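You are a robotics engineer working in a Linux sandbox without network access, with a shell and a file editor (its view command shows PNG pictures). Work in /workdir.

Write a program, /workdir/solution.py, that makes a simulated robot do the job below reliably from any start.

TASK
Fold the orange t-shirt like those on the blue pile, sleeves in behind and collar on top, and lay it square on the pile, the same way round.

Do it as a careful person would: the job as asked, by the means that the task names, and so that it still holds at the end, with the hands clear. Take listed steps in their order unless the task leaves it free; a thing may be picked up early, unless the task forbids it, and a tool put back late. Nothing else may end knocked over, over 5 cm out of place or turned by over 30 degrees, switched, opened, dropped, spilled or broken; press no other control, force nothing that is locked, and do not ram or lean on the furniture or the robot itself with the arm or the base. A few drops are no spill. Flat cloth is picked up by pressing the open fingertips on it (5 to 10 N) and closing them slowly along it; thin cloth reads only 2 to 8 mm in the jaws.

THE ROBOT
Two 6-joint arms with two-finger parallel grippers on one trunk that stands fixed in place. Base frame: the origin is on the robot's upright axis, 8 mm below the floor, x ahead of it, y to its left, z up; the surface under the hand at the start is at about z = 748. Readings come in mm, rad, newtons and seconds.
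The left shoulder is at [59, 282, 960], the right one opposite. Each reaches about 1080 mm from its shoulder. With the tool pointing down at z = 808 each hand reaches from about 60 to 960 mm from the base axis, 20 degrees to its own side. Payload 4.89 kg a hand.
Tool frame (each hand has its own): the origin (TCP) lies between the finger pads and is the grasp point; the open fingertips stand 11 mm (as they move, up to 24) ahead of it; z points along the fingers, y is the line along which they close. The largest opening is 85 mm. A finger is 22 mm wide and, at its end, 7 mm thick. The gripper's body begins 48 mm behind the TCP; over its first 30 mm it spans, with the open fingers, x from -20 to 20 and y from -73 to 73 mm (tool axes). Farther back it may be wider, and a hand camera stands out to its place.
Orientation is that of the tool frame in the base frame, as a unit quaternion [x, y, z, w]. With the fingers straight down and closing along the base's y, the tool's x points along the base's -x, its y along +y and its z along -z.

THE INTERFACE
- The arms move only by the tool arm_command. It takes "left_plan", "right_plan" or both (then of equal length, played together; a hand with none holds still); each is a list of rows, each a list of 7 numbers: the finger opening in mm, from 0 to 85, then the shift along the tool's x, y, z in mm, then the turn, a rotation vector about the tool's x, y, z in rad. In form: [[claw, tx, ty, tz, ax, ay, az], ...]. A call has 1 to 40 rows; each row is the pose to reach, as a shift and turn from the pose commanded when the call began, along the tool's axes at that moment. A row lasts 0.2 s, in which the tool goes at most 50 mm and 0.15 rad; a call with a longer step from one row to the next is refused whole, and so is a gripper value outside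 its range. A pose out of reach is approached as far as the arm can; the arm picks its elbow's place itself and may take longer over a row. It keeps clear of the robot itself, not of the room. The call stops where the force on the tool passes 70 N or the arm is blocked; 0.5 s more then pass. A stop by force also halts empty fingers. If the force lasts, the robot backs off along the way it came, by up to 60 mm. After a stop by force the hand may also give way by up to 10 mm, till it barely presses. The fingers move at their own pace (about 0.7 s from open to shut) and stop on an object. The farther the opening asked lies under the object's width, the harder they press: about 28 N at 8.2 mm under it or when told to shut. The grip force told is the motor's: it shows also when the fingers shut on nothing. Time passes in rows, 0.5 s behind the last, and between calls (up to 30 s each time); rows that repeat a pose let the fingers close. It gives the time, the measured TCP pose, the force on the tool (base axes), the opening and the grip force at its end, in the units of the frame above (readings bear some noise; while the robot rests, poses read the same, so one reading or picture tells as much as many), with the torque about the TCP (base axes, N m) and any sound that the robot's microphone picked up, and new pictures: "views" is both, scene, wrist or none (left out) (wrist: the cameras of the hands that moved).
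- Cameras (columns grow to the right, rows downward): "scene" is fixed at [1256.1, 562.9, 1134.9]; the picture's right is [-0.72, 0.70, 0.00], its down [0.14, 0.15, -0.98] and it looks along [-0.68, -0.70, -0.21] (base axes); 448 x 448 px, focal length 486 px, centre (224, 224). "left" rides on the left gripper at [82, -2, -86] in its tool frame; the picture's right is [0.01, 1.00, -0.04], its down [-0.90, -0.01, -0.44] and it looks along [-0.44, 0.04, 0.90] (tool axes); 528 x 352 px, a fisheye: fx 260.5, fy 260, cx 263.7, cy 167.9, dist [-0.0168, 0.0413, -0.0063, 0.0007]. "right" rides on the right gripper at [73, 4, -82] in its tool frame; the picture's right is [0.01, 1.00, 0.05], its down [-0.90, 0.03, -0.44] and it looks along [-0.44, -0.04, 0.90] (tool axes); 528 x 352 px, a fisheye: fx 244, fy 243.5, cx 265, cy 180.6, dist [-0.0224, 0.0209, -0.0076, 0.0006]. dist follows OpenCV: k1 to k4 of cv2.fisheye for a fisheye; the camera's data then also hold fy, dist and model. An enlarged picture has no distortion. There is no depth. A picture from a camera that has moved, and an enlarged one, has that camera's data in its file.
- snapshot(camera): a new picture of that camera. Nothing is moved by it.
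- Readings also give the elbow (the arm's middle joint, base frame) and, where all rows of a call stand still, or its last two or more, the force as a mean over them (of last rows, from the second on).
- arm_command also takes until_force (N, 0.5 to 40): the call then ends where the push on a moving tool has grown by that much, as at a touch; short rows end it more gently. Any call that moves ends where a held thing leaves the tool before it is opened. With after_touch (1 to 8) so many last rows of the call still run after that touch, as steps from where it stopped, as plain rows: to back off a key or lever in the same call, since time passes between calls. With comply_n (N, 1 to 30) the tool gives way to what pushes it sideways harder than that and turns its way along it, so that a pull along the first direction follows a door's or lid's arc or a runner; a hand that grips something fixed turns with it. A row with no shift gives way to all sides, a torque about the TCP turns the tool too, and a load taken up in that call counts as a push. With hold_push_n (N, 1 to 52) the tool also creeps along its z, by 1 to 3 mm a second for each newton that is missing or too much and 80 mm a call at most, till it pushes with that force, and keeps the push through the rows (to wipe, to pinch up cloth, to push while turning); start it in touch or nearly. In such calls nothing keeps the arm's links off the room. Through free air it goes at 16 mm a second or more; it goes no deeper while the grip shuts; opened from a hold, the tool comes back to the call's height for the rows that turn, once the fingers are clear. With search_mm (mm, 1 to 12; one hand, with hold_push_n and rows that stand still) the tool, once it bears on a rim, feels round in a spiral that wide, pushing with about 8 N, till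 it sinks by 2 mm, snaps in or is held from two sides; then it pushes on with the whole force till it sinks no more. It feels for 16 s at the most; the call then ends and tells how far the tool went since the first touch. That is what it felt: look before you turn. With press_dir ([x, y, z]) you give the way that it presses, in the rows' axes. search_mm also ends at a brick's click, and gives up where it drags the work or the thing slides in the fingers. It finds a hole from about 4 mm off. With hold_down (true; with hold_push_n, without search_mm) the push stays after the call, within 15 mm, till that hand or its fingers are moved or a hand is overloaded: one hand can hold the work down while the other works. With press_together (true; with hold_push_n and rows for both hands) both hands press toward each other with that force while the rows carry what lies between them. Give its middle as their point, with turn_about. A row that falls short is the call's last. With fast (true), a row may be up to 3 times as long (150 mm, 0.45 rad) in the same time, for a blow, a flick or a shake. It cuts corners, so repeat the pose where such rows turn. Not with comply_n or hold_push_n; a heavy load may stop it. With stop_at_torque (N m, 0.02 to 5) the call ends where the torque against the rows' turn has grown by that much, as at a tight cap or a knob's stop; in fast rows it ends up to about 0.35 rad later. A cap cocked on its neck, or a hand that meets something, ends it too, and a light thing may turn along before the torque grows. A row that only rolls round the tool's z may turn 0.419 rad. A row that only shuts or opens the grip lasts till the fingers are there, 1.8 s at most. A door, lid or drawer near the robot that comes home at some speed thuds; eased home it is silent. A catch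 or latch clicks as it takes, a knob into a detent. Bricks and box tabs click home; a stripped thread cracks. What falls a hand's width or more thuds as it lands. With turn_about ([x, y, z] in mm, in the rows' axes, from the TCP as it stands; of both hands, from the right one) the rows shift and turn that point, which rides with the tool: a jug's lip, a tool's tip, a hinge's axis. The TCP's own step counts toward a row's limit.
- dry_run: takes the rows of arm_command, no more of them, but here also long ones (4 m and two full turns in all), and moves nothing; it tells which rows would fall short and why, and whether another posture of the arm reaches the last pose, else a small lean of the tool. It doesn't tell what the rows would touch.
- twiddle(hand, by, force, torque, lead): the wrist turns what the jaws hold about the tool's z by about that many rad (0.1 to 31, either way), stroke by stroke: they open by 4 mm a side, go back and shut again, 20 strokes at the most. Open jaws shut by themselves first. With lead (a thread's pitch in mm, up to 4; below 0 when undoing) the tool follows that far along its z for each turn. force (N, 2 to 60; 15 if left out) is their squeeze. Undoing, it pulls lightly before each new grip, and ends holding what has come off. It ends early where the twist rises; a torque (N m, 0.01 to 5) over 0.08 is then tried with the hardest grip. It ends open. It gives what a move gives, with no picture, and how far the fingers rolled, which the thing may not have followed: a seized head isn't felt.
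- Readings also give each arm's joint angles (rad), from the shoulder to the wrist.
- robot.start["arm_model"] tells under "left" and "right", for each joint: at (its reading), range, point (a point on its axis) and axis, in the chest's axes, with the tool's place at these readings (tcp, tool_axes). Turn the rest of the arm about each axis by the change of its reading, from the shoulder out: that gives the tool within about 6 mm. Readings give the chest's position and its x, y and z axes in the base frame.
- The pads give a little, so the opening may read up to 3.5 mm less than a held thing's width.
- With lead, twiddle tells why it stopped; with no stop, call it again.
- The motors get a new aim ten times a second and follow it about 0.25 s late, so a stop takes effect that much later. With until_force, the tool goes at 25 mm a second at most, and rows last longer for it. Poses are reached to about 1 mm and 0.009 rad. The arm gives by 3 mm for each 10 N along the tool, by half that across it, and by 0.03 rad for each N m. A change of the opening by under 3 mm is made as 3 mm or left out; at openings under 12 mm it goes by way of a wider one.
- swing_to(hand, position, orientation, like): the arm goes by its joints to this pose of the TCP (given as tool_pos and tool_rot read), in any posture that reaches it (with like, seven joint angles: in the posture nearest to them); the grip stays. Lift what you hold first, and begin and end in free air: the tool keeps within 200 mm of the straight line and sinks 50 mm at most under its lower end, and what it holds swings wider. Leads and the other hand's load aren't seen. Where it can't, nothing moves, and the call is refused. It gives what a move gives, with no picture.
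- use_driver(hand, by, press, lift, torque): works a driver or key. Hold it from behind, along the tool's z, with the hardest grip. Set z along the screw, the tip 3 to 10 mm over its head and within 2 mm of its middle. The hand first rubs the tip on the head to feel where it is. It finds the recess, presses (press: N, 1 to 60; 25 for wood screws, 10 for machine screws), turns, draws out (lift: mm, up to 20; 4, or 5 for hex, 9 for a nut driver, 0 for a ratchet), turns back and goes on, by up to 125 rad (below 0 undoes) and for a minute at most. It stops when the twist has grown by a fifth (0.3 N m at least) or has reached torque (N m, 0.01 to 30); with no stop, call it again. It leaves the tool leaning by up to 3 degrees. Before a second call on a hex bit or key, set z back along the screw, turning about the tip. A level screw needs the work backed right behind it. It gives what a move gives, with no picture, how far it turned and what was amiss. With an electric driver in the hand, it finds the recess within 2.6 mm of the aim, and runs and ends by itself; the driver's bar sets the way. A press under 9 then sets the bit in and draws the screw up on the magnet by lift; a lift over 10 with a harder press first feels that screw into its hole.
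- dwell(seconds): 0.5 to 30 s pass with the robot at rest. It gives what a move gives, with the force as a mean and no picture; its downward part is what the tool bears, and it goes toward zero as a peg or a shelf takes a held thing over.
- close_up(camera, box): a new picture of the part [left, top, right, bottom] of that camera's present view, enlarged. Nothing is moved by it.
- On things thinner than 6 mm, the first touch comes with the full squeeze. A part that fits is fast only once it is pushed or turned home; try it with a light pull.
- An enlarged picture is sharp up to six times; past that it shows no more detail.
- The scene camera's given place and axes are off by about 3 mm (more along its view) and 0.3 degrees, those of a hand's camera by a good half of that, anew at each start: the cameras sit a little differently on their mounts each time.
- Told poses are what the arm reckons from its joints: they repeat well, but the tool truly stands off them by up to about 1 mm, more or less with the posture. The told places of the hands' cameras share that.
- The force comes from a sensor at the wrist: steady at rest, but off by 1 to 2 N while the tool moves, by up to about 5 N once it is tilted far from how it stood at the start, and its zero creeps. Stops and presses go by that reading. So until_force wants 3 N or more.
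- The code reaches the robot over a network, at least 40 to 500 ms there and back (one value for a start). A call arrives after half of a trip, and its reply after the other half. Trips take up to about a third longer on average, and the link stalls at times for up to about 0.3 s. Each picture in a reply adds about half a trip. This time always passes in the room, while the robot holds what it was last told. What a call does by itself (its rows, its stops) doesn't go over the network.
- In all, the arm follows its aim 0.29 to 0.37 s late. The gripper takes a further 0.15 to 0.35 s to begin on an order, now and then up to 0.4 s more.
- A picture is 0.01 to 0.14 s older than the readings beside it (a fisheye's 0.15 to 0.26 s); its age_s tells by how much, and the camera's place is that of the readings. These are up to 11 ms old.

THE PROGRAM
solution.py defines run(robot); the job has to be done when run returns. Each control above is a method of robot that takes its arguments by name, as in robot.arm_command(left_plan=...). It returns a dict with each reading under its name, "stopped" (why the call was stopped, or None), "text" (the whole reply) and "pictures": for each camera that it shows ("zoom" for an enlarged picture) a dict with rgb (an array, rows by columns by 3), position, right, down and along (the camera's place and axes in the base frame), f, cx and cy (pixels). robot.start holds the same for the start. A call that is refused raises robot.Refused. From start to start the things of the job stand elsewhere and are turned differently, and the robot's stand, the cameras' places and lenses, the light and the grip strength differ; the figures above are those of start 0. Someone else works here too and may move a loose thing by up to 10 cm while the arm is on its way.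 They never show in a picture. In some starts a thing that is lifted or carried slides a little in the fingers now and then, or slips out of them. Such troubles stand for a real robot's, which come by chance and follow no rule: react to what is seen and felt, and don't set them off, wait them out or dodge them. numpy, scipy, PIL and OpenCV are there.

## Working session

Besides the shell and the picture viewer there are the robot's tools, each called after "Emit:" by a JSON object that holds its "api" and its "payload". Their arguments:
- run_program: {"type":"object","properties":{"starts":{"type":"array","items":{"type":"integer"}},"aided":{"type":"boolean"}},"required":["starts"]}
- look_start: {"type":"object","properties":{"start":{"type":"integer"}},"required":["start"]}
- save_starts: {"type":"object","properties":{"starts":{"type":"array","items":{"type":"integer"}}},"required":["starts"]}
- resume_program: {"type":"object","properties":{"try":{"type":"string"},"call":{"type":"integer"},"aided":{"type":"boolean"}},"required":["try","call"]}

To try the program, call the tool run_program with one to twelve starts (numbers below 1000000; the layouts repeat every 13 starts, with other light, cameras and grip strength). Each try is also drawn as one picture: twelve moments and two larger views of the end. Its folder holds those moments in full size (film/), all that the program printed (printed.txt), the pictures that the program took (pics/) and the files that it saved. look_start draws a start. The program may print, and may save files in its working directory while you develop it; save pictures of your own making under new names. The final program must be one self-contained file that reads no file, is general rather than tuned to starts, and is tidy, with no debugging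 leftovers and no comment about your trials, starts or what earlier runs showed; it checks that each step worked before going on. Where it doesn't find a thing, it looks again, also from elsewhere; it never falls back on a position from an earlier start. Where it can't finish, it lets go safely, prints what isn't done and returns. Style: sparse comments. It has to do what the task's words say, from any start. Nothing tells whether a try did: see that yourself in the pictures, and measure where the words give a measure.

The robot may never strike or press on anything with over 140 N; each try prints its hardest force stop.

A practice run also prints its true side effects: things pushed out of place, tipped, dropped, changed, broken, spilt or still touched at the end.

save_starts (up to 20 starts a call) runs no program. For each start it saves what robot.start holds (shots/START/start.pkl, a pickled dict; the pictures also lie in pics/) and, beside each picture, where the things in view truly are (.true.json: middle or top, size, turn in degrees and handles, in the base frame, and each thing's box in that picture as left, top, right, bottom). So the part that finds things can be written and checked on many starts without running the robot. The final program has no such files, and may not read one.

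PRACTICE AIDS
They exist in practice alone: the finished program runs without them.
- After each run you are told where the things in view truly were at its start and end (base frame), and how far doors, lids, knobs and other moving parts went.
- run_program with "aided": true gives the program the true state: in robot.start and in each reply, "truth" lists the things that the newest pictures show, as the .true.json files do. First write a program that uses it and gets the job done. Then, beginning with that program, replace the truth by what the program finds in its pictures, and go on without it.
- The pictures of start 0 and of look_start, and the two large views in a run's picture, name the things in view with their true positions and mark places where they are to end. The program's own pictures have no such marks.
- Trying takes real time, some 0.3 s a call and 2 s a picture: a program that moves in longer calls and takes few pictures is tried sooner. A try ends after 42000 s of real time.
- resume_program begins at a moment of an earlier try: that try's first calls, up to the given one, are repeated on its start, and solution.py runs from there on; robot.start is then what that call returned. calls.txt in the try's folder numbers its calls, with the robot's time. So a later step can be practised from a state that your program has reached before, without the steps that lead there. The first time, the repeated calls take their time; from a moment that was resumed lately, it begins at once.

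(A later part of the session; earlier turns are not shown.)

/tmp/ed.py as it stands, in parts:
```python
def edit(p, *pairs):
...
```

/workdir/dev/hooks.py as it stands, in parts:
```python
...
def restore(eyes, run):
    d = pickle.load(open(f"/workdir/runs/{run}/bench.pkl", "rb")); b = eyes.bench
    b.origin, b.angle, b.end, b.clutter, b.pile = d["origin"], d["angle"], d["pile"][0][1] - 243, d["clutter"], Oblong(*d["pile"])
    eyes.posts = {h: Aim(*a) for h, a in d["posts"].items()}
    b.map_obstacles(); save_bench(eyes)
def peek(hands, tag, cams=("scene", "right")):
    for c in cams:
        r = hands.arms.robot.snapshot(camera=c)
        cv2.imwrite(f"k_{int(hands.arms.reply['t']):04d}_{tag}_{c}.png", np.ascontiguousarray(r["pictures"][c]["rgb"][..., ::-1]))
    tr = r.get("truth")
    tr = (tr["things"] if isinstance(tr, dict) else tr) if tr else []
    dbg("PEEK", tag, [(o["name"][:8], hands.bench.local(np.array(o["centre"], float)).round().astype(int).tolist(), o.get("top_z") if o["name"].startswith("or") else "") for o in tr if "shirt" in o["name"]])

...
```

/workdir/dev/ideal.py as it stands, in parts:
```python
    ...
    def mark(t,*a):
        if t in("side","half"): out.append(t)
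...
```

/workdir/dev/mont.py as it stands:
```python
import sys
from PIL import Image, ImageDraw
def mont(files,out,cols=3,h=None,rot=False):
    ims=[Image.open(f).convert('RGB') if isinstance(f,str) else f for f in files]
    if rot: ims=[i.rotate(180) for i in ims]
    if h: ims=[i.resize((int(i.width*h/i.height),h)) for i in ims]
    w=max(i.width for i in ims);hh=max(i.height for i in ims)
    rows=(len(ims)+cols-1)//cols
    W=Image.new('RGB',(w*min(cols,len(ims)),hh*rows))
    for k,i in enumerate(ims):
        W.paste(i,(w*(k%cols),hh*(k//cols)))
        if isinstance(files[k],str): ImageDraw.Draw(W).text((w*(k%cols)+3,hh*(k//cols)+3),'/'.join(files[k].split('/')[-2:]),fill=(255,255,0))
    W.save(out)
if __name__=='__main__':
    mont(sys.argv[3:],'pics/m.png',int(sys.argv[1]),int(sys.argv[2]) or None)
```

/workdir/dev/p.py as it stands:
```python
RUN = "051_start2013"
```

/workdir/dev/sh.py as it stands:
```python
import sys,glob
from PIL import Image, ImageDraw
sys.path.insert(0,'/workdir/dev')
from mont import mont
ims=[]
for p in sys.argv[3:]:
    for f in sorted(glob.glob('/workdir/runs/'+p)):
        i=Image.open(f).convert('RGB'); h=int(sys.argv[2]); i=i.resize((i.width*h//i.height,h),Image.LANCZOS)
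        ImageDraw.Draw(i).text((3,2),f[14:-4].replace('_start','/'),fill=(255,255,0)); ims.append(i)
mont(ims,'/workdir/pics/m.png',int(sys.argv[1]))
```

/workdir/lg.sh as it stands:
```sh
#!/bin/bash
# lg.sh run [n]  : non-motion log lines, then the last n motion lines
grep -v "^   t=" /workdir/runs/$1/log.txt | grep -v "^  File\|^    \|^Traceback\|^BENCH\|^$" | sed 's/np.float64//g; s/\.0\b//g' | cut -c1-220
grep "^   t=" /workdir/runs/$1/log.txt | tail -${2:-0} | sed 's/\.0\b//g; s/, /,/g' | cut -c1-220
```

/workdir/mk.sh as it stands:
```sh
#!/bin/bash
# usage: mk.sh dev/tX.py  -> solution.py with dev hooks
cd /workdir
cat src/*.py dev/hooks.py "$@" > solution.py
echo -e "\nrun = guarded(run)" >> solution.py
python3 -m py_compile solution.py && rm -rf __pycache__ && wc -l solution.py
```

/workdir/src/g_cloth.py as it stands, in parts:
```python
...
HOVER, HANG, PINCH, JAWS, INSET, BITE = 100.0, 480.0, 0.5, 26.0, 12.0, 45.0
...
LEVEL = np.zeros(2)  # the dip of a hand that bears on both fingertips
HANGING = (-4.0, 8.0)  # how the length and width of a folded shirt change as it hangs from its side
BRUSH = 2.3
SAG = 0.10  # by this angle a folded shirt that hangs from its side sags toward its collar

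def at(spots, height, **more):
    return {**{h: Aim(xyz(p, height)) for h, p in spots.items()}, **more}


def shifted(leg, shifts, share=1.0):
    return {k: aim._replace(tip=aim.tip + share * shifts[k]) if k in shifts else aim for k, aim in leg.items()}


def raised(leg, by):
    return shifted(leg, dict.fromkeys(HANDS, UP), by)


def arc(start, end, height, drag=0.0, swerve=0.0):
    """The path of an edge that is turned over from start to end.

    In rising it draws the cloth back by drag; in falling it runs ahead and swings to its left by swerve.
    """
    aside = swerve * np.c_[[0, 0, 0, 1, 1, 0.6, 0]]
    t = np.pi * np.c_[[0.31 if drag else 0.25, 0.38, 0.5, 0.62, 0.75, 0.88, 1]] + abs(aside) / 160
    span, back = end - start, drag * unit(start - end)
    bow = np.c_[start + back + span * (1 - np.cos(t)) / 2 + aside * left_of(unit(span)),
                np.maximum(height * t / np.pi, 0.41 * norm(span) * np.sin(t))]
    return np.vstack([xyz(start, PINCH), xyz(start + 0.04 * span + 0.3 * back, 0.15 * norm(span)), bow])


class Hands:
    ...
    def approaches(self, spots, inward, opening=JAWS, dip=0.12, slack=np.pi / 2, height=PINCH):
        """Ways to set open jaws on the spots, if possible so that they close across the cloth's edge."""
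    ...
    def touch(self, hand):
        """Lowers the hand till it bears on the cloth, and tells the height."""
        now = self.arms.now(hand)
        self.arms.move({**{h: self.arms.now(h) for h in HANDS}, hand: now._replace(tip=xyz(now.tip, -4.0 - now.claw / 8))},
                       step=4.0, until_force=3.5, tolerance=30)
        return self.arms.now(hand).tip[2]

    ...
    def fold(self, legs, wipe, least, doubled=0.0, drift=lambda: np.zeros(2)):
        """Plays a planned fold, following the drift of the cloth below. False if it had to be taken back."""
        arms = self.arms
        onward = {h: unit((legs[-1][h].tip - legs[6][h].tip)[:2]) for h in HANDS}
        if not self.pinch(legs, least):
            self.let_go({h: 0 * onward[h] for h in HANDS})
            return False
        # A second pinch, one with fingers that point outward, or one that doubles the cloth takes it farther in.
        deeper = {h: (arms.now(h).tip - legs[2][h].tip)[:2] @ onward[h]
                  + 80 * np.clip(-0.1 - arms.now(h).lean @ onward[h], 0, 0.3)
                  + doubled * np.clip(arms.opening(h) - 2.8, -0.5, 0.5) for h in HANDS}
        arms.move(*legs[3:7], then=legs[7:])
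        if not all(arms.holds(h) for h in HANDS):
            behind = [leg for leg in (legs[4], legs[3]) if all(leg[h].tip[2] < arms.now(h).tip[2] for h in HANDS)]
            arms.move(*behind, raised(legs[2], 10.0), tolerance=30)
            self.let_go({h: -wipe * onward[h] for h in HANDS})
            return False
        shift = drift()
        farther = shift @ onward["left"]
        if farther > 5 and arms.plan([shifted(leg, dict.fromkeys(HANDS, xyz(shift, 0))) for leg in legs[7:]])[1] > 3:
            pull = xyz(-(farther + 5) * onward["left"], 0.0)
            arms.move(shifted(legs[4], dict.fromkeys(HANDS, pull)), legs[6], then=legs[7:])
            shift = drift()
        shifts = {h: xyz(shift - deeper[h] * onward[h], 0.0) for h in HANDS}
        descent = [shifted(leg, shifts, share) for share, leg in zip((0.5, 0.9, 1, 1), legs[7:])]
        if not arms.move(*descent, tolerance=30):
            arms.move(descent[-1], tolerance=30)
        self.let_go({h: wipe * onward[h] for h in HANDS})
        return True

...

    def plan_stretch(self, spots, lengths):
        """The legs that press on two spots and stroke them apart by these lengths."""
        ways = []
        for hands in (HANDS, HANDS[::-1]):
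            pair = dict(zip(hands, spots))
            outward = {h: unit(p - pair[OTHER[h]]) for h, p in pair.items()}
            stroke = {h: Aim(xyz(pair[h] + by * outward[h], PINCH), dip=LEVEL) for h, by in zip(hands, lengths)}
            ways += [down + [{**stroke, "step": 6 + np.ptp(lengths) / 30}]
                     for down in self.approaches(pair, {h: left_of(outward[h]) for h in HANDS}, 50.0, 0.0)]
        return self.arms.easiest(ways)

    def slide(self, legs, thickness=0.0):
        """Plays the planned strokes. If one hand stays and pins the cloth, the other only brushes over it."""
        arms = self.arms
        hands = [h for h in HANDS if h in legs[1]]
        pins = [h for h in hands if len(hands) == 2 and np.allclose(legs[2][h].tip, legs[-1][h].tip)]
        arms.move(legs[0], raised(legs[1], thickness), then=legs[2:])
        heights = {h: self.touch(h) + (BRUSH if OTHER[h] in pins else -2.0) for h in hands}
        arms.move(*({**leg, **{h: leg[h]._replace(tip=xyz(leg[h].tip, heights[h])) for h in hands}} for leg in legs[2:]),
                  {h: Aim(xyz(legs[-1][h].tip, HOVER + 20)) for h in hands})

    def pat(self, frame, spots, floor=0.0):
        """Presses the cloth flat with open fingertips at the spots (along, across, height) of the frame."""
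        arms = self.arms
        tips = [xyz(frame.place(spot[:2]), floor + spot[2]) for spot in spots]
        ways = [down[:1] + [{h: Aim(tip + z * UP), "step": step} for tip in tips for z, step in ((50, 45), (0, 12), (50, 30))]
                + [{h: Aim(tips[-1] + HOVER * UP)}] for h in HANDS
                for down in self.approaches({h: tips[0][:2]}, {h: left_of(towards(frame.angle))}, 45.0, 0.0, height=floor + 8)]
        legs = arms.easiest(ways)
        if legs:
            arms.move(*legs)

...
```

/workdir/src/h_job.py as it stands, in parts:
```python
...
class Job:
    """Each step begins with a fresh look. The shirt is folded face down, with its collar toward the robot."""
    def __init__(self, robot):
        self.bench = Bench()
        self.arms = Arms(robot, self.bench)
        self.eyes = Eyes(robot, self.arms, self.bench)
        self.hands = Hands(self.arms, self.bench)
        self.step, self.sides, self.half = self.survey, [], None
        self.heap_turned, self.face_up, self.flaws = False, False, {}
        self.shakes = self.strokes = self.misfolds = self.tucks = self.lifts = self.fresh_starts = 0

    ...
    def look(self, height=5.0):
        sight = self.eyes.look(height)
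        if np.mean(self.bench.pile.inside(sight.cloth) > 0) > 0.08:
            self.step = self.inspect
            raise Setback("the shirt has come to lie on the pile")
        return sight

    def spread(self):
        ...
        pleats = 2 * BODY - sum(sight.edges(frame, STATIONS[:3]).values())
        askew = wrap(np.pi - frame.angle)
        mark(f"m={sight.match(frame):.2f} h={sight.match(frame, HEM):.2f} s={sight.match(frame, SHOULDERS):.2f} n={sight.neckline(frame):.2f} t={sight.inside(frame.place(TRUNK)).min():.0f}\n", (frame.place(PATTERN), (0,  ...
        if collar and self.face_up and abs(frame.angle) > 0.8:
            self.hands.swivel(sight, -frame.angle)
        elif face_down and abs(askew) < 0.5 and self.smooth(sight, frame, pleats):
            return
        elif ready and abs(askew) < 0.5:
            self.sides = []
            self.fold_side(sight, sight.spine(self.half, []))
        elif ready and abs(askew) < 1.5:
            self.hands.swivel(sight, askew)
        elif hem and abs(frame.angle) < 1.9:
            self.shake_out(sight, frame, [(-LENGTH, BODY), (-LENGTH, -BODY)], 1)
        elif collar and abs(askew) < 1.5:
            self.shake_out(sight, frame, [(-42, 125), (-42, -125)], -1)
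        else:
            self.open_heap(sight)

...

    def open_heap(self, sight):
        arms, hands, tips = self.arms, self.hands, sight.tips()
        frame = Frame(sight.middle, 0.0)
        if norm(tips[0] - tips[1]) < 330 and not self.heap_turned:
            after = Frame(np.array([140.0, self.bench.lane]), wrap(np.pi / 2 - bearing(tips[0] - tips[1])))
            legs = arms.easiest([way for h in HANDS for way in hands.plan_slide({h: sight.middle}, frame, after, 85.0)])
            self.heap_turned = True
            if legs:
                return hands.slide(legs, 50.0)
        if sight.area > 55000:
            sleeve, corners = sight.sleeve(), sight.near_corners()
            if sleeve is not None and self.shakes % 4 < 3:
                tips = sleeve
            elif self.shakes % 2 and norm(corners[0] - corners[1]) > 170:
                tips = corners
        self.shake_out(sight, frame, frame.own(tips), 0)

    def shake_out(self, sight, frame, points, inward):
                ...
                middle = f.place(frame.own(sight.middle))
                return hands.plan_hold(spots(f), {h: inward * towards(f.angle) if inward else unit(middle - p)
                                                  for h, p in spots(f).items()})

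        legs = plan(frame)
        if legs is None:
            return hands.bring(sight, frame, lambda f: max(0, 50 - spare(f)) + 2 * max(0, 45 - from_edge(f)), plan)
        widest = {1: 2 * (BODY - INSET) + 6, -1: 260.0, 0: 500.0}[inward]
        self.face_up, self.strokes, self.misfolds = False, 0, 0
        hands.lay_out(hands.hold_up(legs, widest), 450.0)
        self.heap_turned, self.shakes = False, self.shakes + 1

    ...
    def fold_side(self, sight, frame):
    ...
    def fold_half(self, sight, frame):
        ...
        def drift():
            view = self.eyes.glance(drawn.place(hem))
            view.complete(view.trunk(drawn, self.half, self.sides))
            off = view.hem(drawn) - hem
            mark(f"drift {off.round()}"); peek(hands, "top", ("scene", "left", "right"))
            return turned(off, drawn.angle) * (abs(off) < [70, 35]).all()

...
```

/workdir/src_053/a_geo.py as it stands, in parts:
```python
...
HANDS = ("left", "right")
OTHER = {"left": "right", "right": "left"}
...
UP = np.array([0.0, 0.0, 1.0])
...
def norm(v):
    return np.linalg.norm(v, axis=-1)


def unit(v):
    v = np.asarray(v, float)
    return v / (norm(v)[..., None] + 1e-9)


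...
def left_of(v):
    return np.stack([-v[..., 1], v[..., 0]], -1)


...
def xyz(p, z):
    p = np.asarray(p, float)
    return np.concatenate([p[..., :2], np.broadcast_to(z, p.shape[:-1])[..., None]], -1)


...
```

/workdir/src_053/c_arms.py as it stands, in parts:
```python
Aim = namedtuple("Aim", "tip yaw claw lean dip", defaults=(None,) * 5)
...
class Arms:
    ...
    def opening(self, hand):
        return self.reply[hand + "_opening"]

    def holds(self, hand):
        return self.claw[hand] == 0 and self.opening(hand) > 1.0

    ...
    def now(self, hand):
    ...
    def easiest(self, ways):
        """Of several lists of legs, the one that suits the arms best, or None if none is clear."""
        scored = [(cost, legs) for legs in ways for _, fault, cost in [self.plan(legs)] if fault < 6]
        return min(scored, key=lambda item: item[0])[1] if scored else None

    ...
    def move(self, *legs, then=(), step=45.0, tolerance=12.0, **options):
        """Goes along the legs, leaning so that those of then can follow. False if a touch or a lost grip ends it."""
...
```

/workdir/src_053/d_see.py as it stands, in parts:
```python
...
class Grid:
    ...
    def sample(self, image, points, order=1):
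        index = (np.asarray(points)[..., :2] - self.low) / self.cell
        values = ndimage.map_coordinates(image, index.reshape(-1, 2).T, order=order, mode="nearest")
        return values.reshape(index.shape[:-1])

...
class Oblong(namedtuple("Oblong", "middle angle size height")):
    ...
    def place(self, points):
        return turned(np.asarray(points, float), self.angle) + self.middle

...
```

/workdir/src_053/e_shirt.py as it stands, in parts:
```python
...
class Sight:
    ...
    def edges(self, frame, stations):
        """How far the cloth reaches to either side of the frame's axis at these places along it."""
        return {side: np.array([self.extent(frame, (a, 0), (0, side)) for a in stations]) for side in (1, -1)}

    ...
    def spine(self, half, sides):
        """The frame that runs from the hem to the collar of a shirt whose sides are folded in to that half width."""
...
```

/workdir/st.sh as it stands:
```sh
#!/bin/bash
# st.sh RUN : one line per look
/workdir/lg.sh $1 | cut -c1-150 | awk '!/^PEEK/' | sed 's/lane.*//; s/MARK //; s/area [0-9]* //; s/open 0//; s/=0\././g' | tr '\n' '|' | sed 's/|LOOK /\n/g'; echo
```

View /workdir/runs/054_start2013/film.png

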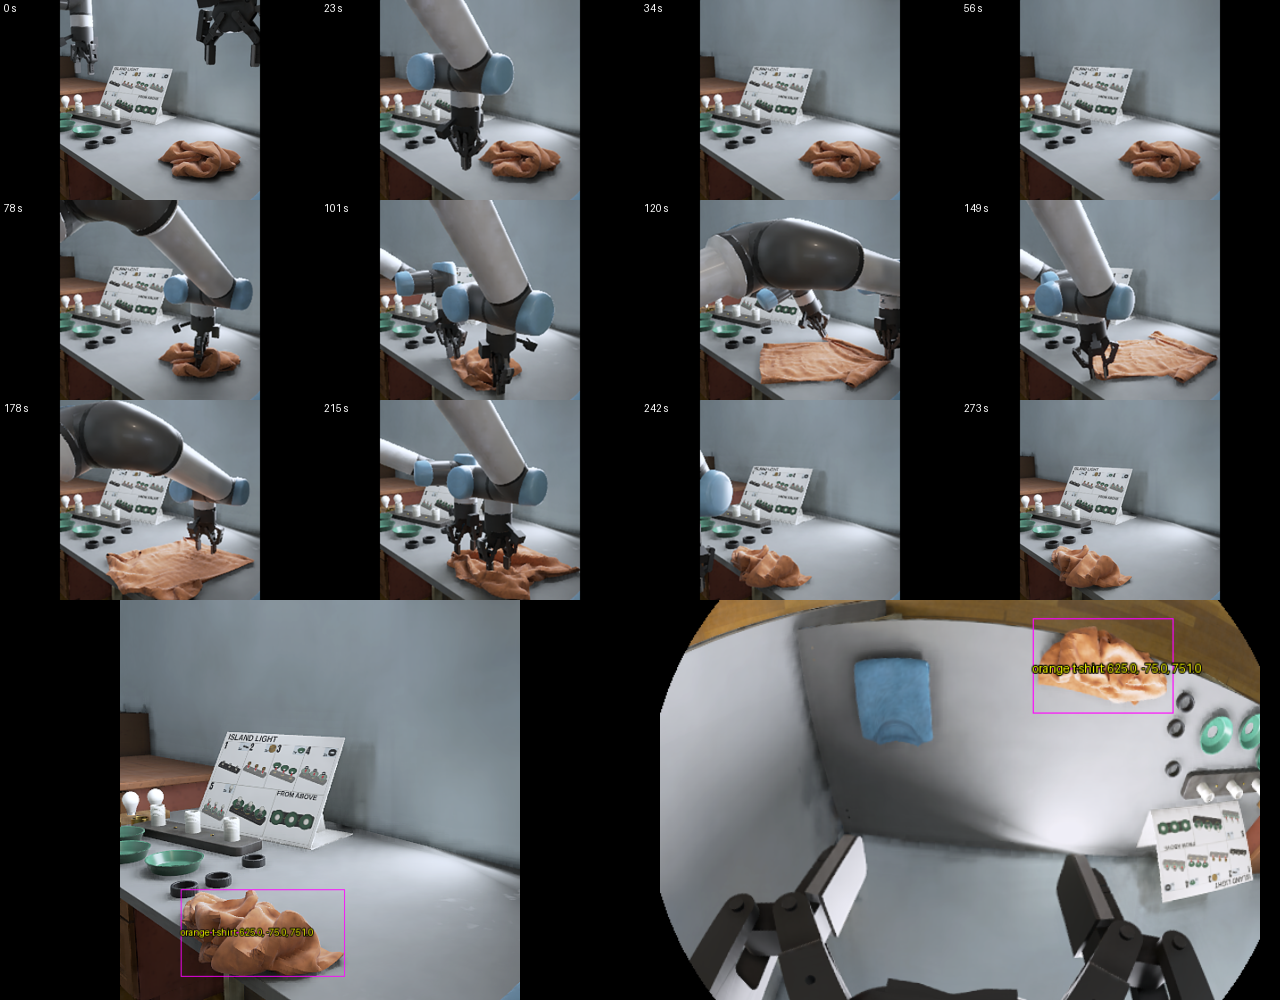

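```bash
cd /workdir
cat > dev/t13.py <<'E'

def run(robot):
    job = Job(robot); restore(job.eyes, RUN); job.half = job.bench.pile.size[1] / 2 - 1; arms = job.arms
    for k in range(3):
        sight = job.look(); frame = sight.spine(job.half, [])
        e = {s: round(v.mean()) for s, v in sight.edges(frame, range(-90, -171, -20)).items()}
        print(e)
        if k == 2 or sight.area < 115000: break
        for side in (1, -1):
            if e[side] < 212:
                b = np.clip(2 * e[side] - 265, 60, 125)
                legs = job.hands.plan_stretch(frame.place([(-115, side * (b - 150)), (-127, side * b)]), [0, 250 - b])
                pin = next(h for h in HANDS if np.allclose(legs[2][h].tip, legs[-1][h].tip)); h = OTHER[pin]
                arms.move(*legs[:2], then=legs[2:])
                z = {pin: job.hands.touch(pin) - 0.5, h: (7.0, 4.5)[k]}
                down, out = ({g: leg[g]._replace(tip=xyz(leg[g].tip, z[g])) for g in HANDS} for leg in legs[2:])
                arms.move(down, step=10)
                ok = arms.move({h: out[h], pin: arms.now(pin)}, step=5, until_force=3.0)
                print(side, b, ok); peek(job.hands, "brushed", (h,))
                arms.move({g: Aim(xyz(arms.now(g).tip, 120.0)) for g in HANDS})
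E
./mk.sh dev/p.py dev/t13.py
```

```text
1849 solution.py
```

Emit:
{"api": "resume_program", "payload": {"try": "051_start2013", "call": 76, "aided": true}}

```text
start 2013: the program ran to its end; ended at 243 s after 30 calls; force stops 0; side effects: none; picture: runs/055_start2013/film.png
truly, at the start (base frame, mm): orange t-shirt middle [828.0, -228.0, 756.0], its own corners (two of the hem, then the upper outer ends) [[847.0, -231.0, 731.0], [801.0, -182.0, 732.0], [772.0, -152.0, 736.0], [909.0, -286.0, 731.0]], the middle of its top edge [802.0, -116.0, 732.0], 24% lying open; shade ring middle [672.0, 166.0, 739.0], turned 30.0 degrees; shade ring middle [749.0, 166.0, 739.0], turned 0.0 degrees; enamel shade middle [738.0, 314.0, 743.0], turned -4.0 degrees; folded blue t-shirt middle [739.0, -555.0, 761.0], turned -92.0 degrees; shade ring middle [878.0, 218.0, 739.0], turned -39.0 degrees; folded blue t-shirt middle [750.0, -563.0, 740.0], turned -95.0 degrees; enamel shade middle [695.0, 473.0, 743.0], turned -17.0 degrees
truly, at the end (base frame, mm): orange t-shirt middle [799.0, -171.0, 734.0], its own corners (two of the hem, then the upper outer ends) [[1016.0, -35.0, 744.0], [1014.0, -334.0, 732.0], [674.0, -392.0, 737.0], [703.0, 63.0, 741.0]], the middle of its top edge [608.0, -170.0, 732.0], 93% lying open
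{1: 183, -1: 169}
1 101 False
-1 73 True
{1: 213, -1: 225}
{1: 213, -1: 225}
```

```bash
cd /workdir; cut -c1-230 runs/055_start2013/log.txt | grep -v PEEK | head -16; python3 dev/looks.py 2 600 '055_start2013' 0 2
```

```text
BENCH [ 563.7 -202.1  730.7] -0.06154675096430973 Oblong(middle=array([ 194.58835717, -342.25626827]), angle=np.float64(0.02055534246543722), size=array([216.30672696, 183.6909856 ]), height=np.float64(41.33078838530844))
   t=191.2 real=1 n=1 l: [40.1, 150.1, 529.8] y=-0.00 ln=[0.26, 0.0] e=0.3 F=[0.3, 0.2, -0.3] o=85.1 r: [40.2, -150.1, 530.1] y=0.00 ln=[0.27, -0.0] e=0.2 F=[0.6, 0.6, -0.2] o=85.1 
LOOK 4 area 133638.0 open 0.88 top 25 lane 48.0 [[447, 199, 13], [457, -104, 2], [110, -100, 22], [118, 166, 16], [33, 53, 1]]
   t=202.1 real=12 n=18 l: [140.1, 100.0, 28.5] y=-1.52 ln=[0.0, 0.0] e=1.2 F=[-0.1, -0.2, 0.1] o=50.5 r: [147.4, -50.3, 28.5] y=1.62 ln=[0.0, 0.0] e=1.3 F=[0.4, 0.0, -0.6] o=50.5 
   t=204.7 real=20 n=10 l: [140.7, 100.9, 0.8] y=-1.51 ln=[-0.0, 0.0] e=0.0 F=[-0.2, 0.6, 1.5] o=50.5 r: [148.2, -49.6, 28.6] y=1.61 ln=[0.0, 0.0] e=0.0 F=[0.1, 0.3, -0.4] o=50.5 
   t=206.2 real=31 n=3 l: [140.1, 100.0, 0.3] y=-1.52 ln=[0.0, 0.0] e=0.6 F=[0.5, 1.0, 2.7] o=50.5 r: [147.4, -50.3, 7.0] y=1.62 ln=[0.0, 0.0] e=0.3 F=[-0.1, 0.1, -0.1] o=50.5 
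   t=209.3 real=54 n=30 l: [140.0, 99.4, 0.9] y=-1.52 ln=[-0.0, 0.0] e=0.0 F=[0.2, -1.3, 0.9] o=50.5 r: [149.8, -98.9, 7.1] y=1.62 ln=[-0.0, 0.0] e=0.0 F=[-0.5, 1.7, -0.4] o=50.5 
   t=211.0 real=66 n=3 l: [139.8, 99.6, 119.6] y=-1.52 ln=[-0.0, 0.0] e=0.5 F=[0.1, 0.4, -0.9] o=50.5 r: [149.8, -98.7, 119.8] y=1.62 ln=[0.0, -0.0] e=0.2 F=[0.0, 1.0, -1.1] o=50.5 
   t=213.4 real=69 n=5 l: [152.9, 123.6, 28.5] y=-1.68 ln=[0.0, 0.0] e=0.2 F=[0.5, 0.3, 0.1] o=50.5 r: [136.2, -25.9, 28.5] y=1.46 ln=[0.0, 0.0] e=0.3 F=[0.7, -0.3, 0.0] o=50.5 
   t=216.2 real=78 n=10 l: [152.9, 123.9, 28.8] y=-1.68 ln=[-0.0, -0.0] e=0.0 F=[0.2, 0.3, 0.1] o=50.5 r: [136.6, -25.5, -0.6] y=1.46 ln=[-0.0, -0.0] e=0.0 F=[-0.2, 0.7, 2.2] o=50.5 
   t=217.6 real=86 n=3 l: [152.9, 123.6, 7.0] y=-1.68 ln=[0.0, 0.0] e=0.3 F=[0.3, 0.5, -0.1] o=50.5 r: [136.2, -25.9, -1.1] y=1.46 ln=[0.0, 0.0] e=0.6 F=[0.8, 1.3, 2.2] o=50.5 
   t=225.7 real=146 n=36 l: [172.5, 299.5, 7.0] y=-1.68 ln=[0.0, 0.0] e=0.4 F=[0.4, -0.1, -0.2] o=50.5 r: [136.2, -25.9, -1.1] y=1.46 ln=[0.0, 0.0] e=0.6 F=[0.6, 1.3, 2.3] o=50.5 
   t=227.5 real=155 n=3 l: [172.4, 299.5, 120.1] y=-1.68 ln=[0.0, -0.0] e=0.2 F=[0.2, 0.2, -0.2] o=50.5 r: [135.8, -25.8, 119.6] y=1.46 ln=[0.0, -0.0] e=0.5 F=[0.3, 0.1, -0.4] o=50.5 
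   t=231.6 real=157 n=16 l: [39.9, 149.4, 529.9] y=-0.00 ln=[0.26, 0.0] e=0.7 F=[0.2, 0.2, -0.4] o=85.1 r: [39.8, -150.3, 529.9] y=-0.00 ln=[0.26, -0.0] e=0.4 F=[0.8, 0.6, -1.1] o=85.1 
LOOK 8 area 141725.0 open 0.93 top 24 lane 48.0 [[441, 195, 13], [458, -104, 1], [122, -183, 6], [123, 273, 10], [42, 35, 1]]
   t=238.4 real=165 n=1 l: [40.0, 149.6, 529.7] y=-0.00 ln=[0.26, 0.0] e=0.6 F=[0.1, -0.4, -0.5] o=85.1 r: [39.8, -150.3, 530.0] y=-0.00 ln=[0.26, 0.0] e=0.4 F=[0.5, 0.8, -0.5] o=85.1 
```

View /workdir/pics/m.png

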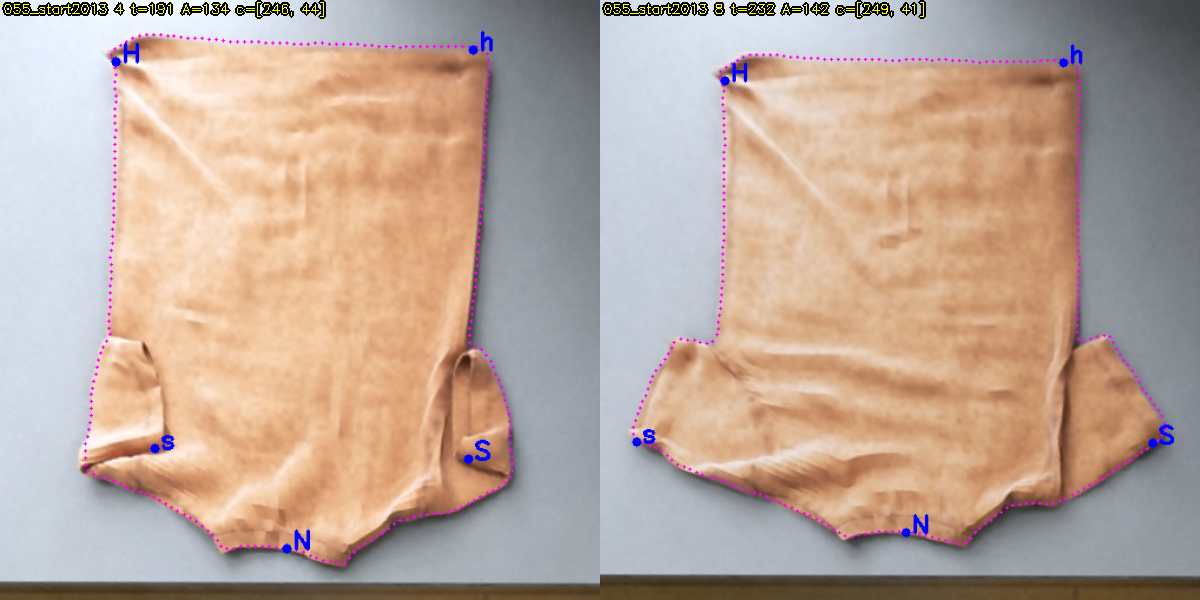

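```bash
cd /workdir; ls runs/055_start2013/k_*; python3 dev/sh.py 2 400 '055_start2013/k_*'
```

```text
runs/055_start2013/k_0209_brushed_right.png
runs/055_start2013/k_0225_brushed_left.png
```

View /workdir/pics/m.png

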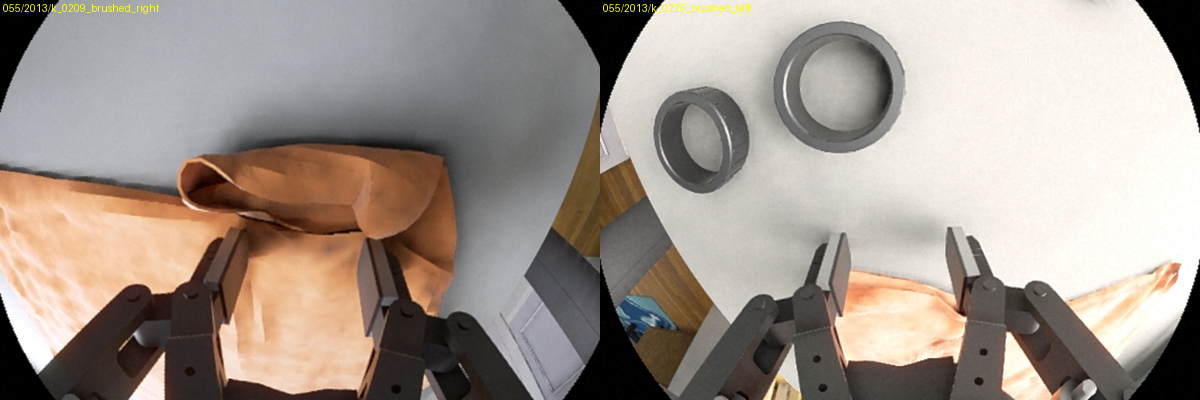

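```bash
cd /workdir/dev; python3 - <<'E'
from ed import edit
edit('g_cloth.py',
(('    def plan_stretch','    def pat('),'''    def plan_stretch(self, spots, lengths):
        """The legs that press on two spots and stroke them apart by these lengths."""
        ways = []
        for hands in (HANDS, HANDS[::-1]):
            pair = dict(zip(hands, spots))
            outward = {h: unit(p - pair[OTHER[h]]) for h, p in pair.items()}
            stroke = {h: Aim(xyz(pair[h] + by * outward[h], PINCH), dip=LEVEL) for h, by in zip(hands, lengths)}
            ways += [down + [{**stroke, "step": 6}]
                     for down in self.approaches(pair, {h: left_of(outward[h]) for h in HANDS}, 50.0, 0.0)]
        return self.arms.easiest(ways)

    def slide(self, legs, thickness=0.0):
        arms = self.arms
        hands = [h for h in HANDS if h in legs[1]]
        arms.move(legs[0], raised(legs[1], thickness), then=legs[2:])
        heights = {h: self.touch(h) - 2.0 for h in hands}
        arms.move(*(levelled(leg, heights) for leg in legs[2:]), at({h: legs[-1][h].tip for h in hands}, HOVER + 20))

    def brush(self, legs):
        """One hand pins the cloth, the other sweeps just over it and rises where the cloth catches."""
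        arms = self.arms
        pin, hand = sorted(HANDS, key=lambda h: norm(legs[3][h].tip - legs[2][h].tip))
        arms.move(*legs[:2], then=legs[2:])
        arms.move(levelled(legs[2], {pin: self.touch(pin) - 1.0, hand: 10.0}))
        for height in (10.0, 16.0, 24.0):
            if arms.move({pin: arms.now(pin), **levelled({hand: arms.now(hand)}, {hand: height})},
                         {pin: arms.now(pin), **levelled({hand: legs[3][hand]}, {hand: height})}, step=5.0, until_force=3.0):
                break
        arms.move(at({h: arms.now(h).tip for h in HANDS}, HOVER + 20))

'''),
('BRUSH = 2.3\n',''),
('''def arc(start''','''def levelled(leg, heights):
    return {k: aim._replace(tip=xyz(aim.tip, heights[k])) if k in heights else aim for k, aim in leg.items()}


def arc(start'''),
(('        # A second pinch, one','        if not all(arms.holds(h) for h in HANDS):\n            behind'),
'''        # A second pinch, one with fingers that point outward, or one that doubles the cloth takes it farther in.
        again = {h: (arms.now(h).tip - legs[2][h].tip)[:2] @ onward[h] * legs[2][h].claw / 13 for h in HANDS}
        deeper = {h: again[h] + 80 * np.clip(-0.1 - arms.now(h).lean @ onward[h], 0, 0.3)
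                  + doubled * np.clip(arms.opening(h) - 2.8, -0.5, 0.5) for h in HANDS}
        legs = [shifted(leg, {h: again[h] * UP for h in HANDS}, -0.8 * (3 < k < 9)) for k, leg in enumerate(legs)]
        arms.move(*legs[3:7], then=legs[7:])
'''))
edit('h_job.py',
('[70, 35]','[70, 60]'),
('self.heap_turned, self.face_up, self.flaws = False, False, {}','self.heap_turned, self.face_up, self.brushed, self.flaws = False, False, False, {}'),
('self.face_up, self.strokes, self.misfolds = False, 0, 0','self.face_up, self.brushed, self.strokes, self.misfolds = False, False, 0, 0'),
('''            self.sides = []
            self.fold_side(sight, sight.spine(self.half, []))
''','''            self.sides, frame = [], sight.spine(self.half, [])
            if self.brushed or not self.brush_sleeves(sight, frame):
                self.fold_side(sight, frame)
'''),
('''    def open_heap''','''    def brush_sleeves(self, sight, frame):
        """Brushes sleeves outward that have flipped over onto the shirt; tells whether it did."""
        for side, edge in sight.edges(frame, range(-90, -171, -20)).items():
            b = np.clip(2 * edge.mean() - 265, 60, 125)
            spots = frame.place([(-115, side * (b - 150)), (-127, side * b)])
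            for length in (250 - b, 220 - b) if 130 < edge.mean() < 210 else ():
                room = self.bench.grid.sample(self.bench.room, spots[1] + length * unit(spots[1] - spots[0]))
                legs = room > 35 and self.hands.plan_stretch(spots, [0, length])
                if legs:
                    mark("brush", (spots, (255, 0, 0), 5))
                    self.brushed = True
                    self.hands.brush(legs)
                    break
        return self.brushed

    def open_heap'''))
E
cat > t9.py <<'E'

def run(robot):
    job = Job(robot); restore(job.eyes, RUN); job.half = job.bench.pile.size[1] / 2 - 1
    job.step, job.sides, job.shakes = getattr(job, STEP), SIDES, 2
    for _ in range(12):
        job.step()
        if job.step is None or job.step.__name__ == STOP or job.fresh_starts: break
E
echo 'RUN, STEP, SIDES, STOP = "051_start2013", "spread", [], None' > p.py; cd ..; ./mk.sh dev/p.py dev/t9.py; N="[11]" python3 dev/ideal.py
```

```text
1865 solution.py
11 50.0 side side pat half 168 pat stack [-0. -0.][0.  0.2] pat 9
```

Emit:
{"api": "resume_program", "payload": {"try": "051_start2013", "call": 76, "aided": true}}

```text
start 2013: the program ran to its end; ended at 597 s after 154 calls; force stops 0; side effects: none; picture: runs/056_start2013/film.png
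truly, at the start (base frame, mm): orange t-shirt middle [828.0, -228.0, 756.0], its own corners (two of the hem, then the upper outer ends) [[847.0, -231.0, 731.0], [801.0, -182.0, 732.0], [772.0, -152.0, 736.0], [909.0, -286.0, 731.0]], the middle of its top edge [802.0, -116.0, 732.0], 24% lying open; shade ring middle [672.0, 166.0, 739.0], turned 30.0 degrees; shade ring middle [749.0, 166.0, 739.0], turned 0.0 degrees; enamel shade middle [738.0, 314.0, 743.0], turned -4.0 degrees; folded blue t-shirt middle [739.0, -555.0, 761.0], turned -92.0 degrees; shade ring middle [878.0, 218.0, 739.0], turned -39.0 degrees; folded blue t-shirt middle [750.0, -563.0, 740.0], turned -95.0 degrees; enamel shade middle [695.0, 473.0, 743.0], turned -17.0 degrees
truly, at the end (base frame, mm): orange t-shirt middle [726.0, -550.0, 785.0], its own corners (two of the hem, then the upper outer ends) [[811.0, -501.0, 778.0], [792.0, -580.0, 784.0], [771.0, -503.0, 798.0], [721.0, -476.0, 781.0]], the middle of its top edge [825.0, -567.0, 773.0], 26% lying open; folded blue t-shirt middle [739.0, -555.0, 761.0], turned -92.0 degrees; folded blue t-shirt middle [750.0, -563.0, 740.0], turned -95.0 degrees; enamel shade middle [695.0, 473.0, 743.0], turned -17.0 degrees
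FINAL far/left [1. 9.] near/right [3. 2.] size [220. 195.] turn -1 top 35
```

```bash
cd /workdir; ./st.sh 056_start2013 | cut -c1-200; python3 dev/looks.py 4 400 '056_start2013'
```

```text
LOOK 4 .88 top 25 |m.75 h=1.00 s.97 n.07 t=11|brush|brush
8 .81 top 39 |m.56 h=1.00 s.64 n.17 t=-31|hold -1
12 .9 top 36 |m.81 h.94 s=1.00 n.15 t=-1|hold 1
16 .93 top 27 |m.75 h=1.00 s=1.00 n.10 t=23|brush|brush
20 .98 top 19 |m.87 h=1.00 s=1.00 n.09 t=22|side
24 .73 top 26 |[-2,-3,-4,-6,-10][(88.5)]|side
28 .46 top 33 |[-17,-19,-20,-17,-22][(83.5),(80.5)]|half|drift [-21.   4.]
34 .25 top 47 |[240. 170.] -0.01 0.90
39 .25 top 39 |{}|[240. 169.] -0.01|bite 45|FINAL far/left [1. 9.] near/right [3. 2.] size [220. 195.] turn -1 top 35|droop -2|{}|
```

View /workdir/pics/m.png

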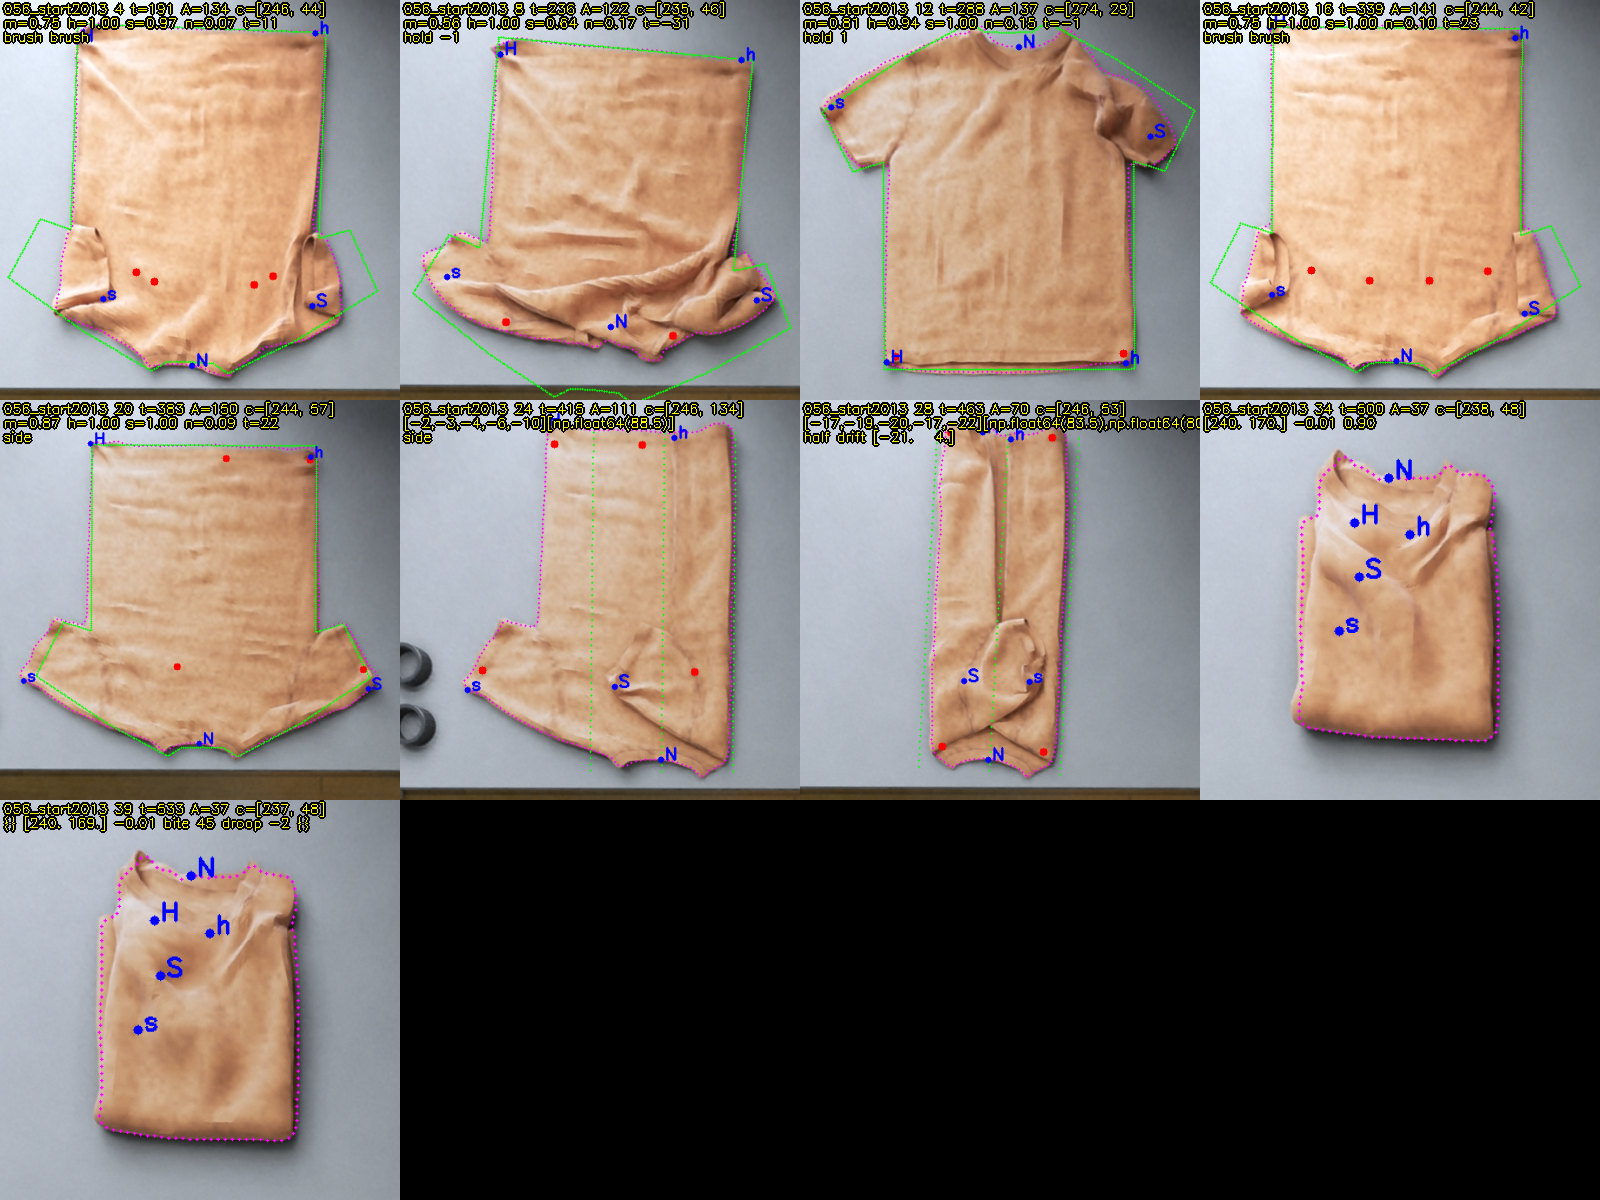

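```bash
cd /workdir; cat mv.sh; grep -A22 'LOOK 4 ' runs/056_start2013/log.txt | sed 's/ y=[^ ]* ln=\[[^]]*\]//g; s/ o=[^ ]*//g; s/real=//' | cut -c1-170; grep -A18 'LOOK 16 ' runs/056_start2013/log.txt | sed 's/ y=[^ ]* ln=\[[^]]*\]//g; s/ o=[^ ]*//g; s/real=//' | cut -c1-170
```

```text
#!/bin/bash
# mv.sh RUN 'start pattern' n : compact log lines after a pattern
grep "$2" -A$3 /workdir/runs/$1/log.txt | head -$(($3+1)) | sed -E 's/real=[0-9]* //; s/ e=[0-9.]*//g; s/ F=\[[^]]*\]//g; s/, /,/g; s/([0-9]{2,})\.[0-9]\b/\1/g; s/\.0\b//g; s/\b0\././g; s/^ *//; s/area [0-9]* //' | cut -c1-150
LOOK 4 area 133671.0 open 0.88 top 25 lane 48.0 [[447, 199, 13], [457, -104, 2], [110, -100, 22], [118, 166, 16], [33, 53, 1]]
MARK m=0.75 h=1.00 s=0.97 n=0.07 t=11
MARK brush
   t=202.2 14 n=18 l: [140.2, 100.8, 28.5] e=0.7 F=[0.1, 0.2, 0.4] r: [147.4, -49.5, 28.5] e=1.4 F=[0.4, -0.1, 0.2] 
   t=204.8 22 n=10 l: [140.9, 101.7, 0.6] e=0.0 F=[-0.3, 0.7, 1.8] r: [148.1, -48.6, 28.5] e=0.0 F=[0.4, -0.1, 0.0] 
   t=206.3 31 n=3 l: [140.2, 100.8, -0.4] e=1.2 F=[0.6, 0.7, 2.3] r: [147.4, -49.5, 10.0] e=0.5 F=[0.3, -0.4, -0.3] 
   t=209.9 57 n=31 l: [139.7, 100.3, 0.8] e=0.0 F=[0.0, -0.1, 1.5] r: [149.8, -106.0, 10.1] e=0.0 F=[0.4, 0.9, -0.9] 
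   t=212.1 72 n=21 l: [139.6, 99.4, 1.2] e=0.0 F=[-0.3, -1.9, 0.9] r: [151.3, -121.0, 15.9] e=0.0 F=[0.9, 2.0, -0.7] 
   t=214.0 87 n=18 l: [139.6, 98.3, 1.4] e=0.0 F=[0.0, -2.8, 0.3] r: [150.8, -129.4, 23.3] e=0.0 F=[0.7, 3.5, -0.8] 
   t=215.5 98 n=3 l: [139.9, 98.4, 120.1] e=0.3 F=[-0.6, -3.2, -0.3] r: [151.1, -129.3, 120.1] e=0.4 F=[1.0, 4.4, -1.1] 
MARK brush
   t=218.1 115 n=6 l: [152.9, 123.6, 28.5] e=1.1 F=[0.2, 0.2, 0.1] r: [136.1, -26.0, 28.5] e=0.8 F=[0.7, 0.1, 0.0] 
   t=220.8 131 n=10 l: [152.5, 124.6, 28.8] e=0.0 F=[-0.2, 0.4, -0.4] r: [136.3, -26.6, -0.7] e=0.0 F=[0.7, 0.3, 2.0] 
   t=222.2 142 n=3 l: [152.9, 123.6, 10.0] e=0.6 F=[0.0, 0.7, -0.2] r: [136.1, -26.0, -1.7] e=1.0 F=[-0.2, -0.4, 2.6] 
   t=230.5 203 n=37 l: [172.7, 299.7, 10.0] e=0.9 F=[0.1, -0.4, -0.1] r: [136.1, -26.0, -1.7] e=1.0 F=[-0.4, -0.1, 2.7] 
   t=231.9 209 n=3 l: [172.5, 299.8, 119.7] e=0.3 F=[0.2, 0.3, -0.4] r: [136.1, -25.9, 119.7] e=0.3 F=[0.4, 0.8, -0.4] 
   t=236.0 211 n=16 l: [40.0, 150.5, 529.9] e=0.5 F=[0.4, 0.1, -0.4] r: [40.0, -150.4, 529.9] e=0.5 F=[0.2, 0.6, 0.0] 
LOOK 8 area 121908.0 open 0.81 top 39 lane 48.0 [[415, 169, 13], [408, -130, 2], [110, -149, 21], [139, 235, 0], [78, 32, 3]]
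MARK m=0.56 h=1.00 s=0.64 n=0.17 t=-31
MARK hold -1
   t=246.8 227 n=19 l: [83.0, 162.0, 0.5] e=2.9 F=[-0.4, 0.7, 3.7] r: [66.0, -45.0, 0.5] e=2.6 F=[-0.2, 0.8, 4.9] 
   t=252.7 283 n=1 l: [83.0, 162.0, 0.5] e=2.2 F=[0.2, -0.2, 3.9] r: [66.0, -45.0, 0.5] e=2.8 F=[0.6, 0.4, 6.8] 
   t=256.9 319 n=16 l: [40.0, 136.8, 480.0] e=0.8 F=[0.1, 0.2, -0.8] r: [40.0, -40.8, 480.0] e=1.0 F=[-0.3, 1.0, -1.3] 
LOOK 16 area 140739.0 open 0.93 top 27 lane 50.0 [[463, 207, 9], [449, -105, 14], [99, -117, 14], [123, 204, 26], [39, 46, 1]]
MARK m=0.75 h=1.00 s=1.00 n=0.10 t=23
MARK brush
   t=350.8 718 n=19 l: [141.5, 80.0, 28.5] e=1.2 F=[0.1, 0.5, 0.1] r: [152.9, -70.1, 28.5] e=1.4 F=[0.0, 0.9, 0.1] 
   t=353.4 726 n=10 l: [140.5, 79.7, 0.8] e=0.0 F=[-0.4, 0.7, 1.7] r: [153.9, -70.8, 27.8] e=0.0 F=[-0.3, 1.1, -0.1] 
   t=355.0 735 n=3 l: [141.5, 80.0, -0.2] e=0.8 F=[-0.9, 0.9, 2.2] r: [152.9, -70.1, 10.0] e=0.6 F=[-0.9, 1.1, 0.2] 
   t=361.6 770 n=29 l: [141.5, 80.0, -0.2] e=0.9 F=[-0.6, 0.7, 2.5] r: [162.9, -202.9, 10.0] e=0.7 F=[-0.4, 0.8, -0.6] 
   t=363.1 774 n=3 l: [141.3, 80.0, 119.8] e=0.3 F=[-0.4, 0.9, -0.6] r: [163.0, -202.9, 120.1] e=0.1 F=[-0.3, 0.3, -1.0] 
MARK brush
   t=366.3 777 n=9 l: [153.9, 153.9, 28.5] e=0.6 F=[-0.3, 0.2, -0.3] r: [141.2, 4.0, 28.5] e=0.1 F=[-0.3, 0.3, 0.3] 
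   t=368.9 784 n=10 l: [154.1, 154.2, 28.8] e=0.0 F=[-0.3, 0.3, -0.1] r: [141.6, 4.1, -0.6] e=0.0 F=[-0.3, 0.9, 0.9] 
   t=370.4 793 n=3 l: [153.9, 153.9, 10.0] e=0.3 F=[-0.5, 0.5, -0.2] r: [141.2, 4.0, -1.6] e=1.0 F=[0.1, 1.5, 1.8] 
   t=377.4 839 n=31 l: [165.9, 296.2, 10.0] e=0.3 F=[0.0, 0.1, -0.5] r: [141.2, 4.0, -1.6] e=0.9 F=[-0.3, 0.9, 1.8] 
   t=378.9 847 n=3 l: [165.7, 296.2, 120.0] e=0.3 F=[-0.9, 0.2, -0.4] r: [141.1, 3.8, 119.7] e=0.4 F=[-0.3, 0.3, -0.9] 
   t=383.0 849 n=16 l: [40.4, 150.3, 529.8] e=0.5 F=[-0.2, 0.4, -0.8] r: [39.9, -150.3, 529.9] e=0.4 F=[0.3, 1.3, -0.2] 
LOOK 20 area 149650.0 open 0.98 top 19 lane 48.0 [[463, 210, 9], [444, -100, 14], [118, -181, 15], [129, 304, 6], [41, 57, 1]]
MARK m=0.87 h=1.00 s=1.00 n=0.09 t=22
MARK side
   t=396.6 865 n=32 l: [145.0, -173.8, 0.5] e=2.4 F=[0.5, 0.3, 0.9] r: [440.0, -98.8, 0.5] e=0.7 F=[0.3, 0.5, 0.5] 
```

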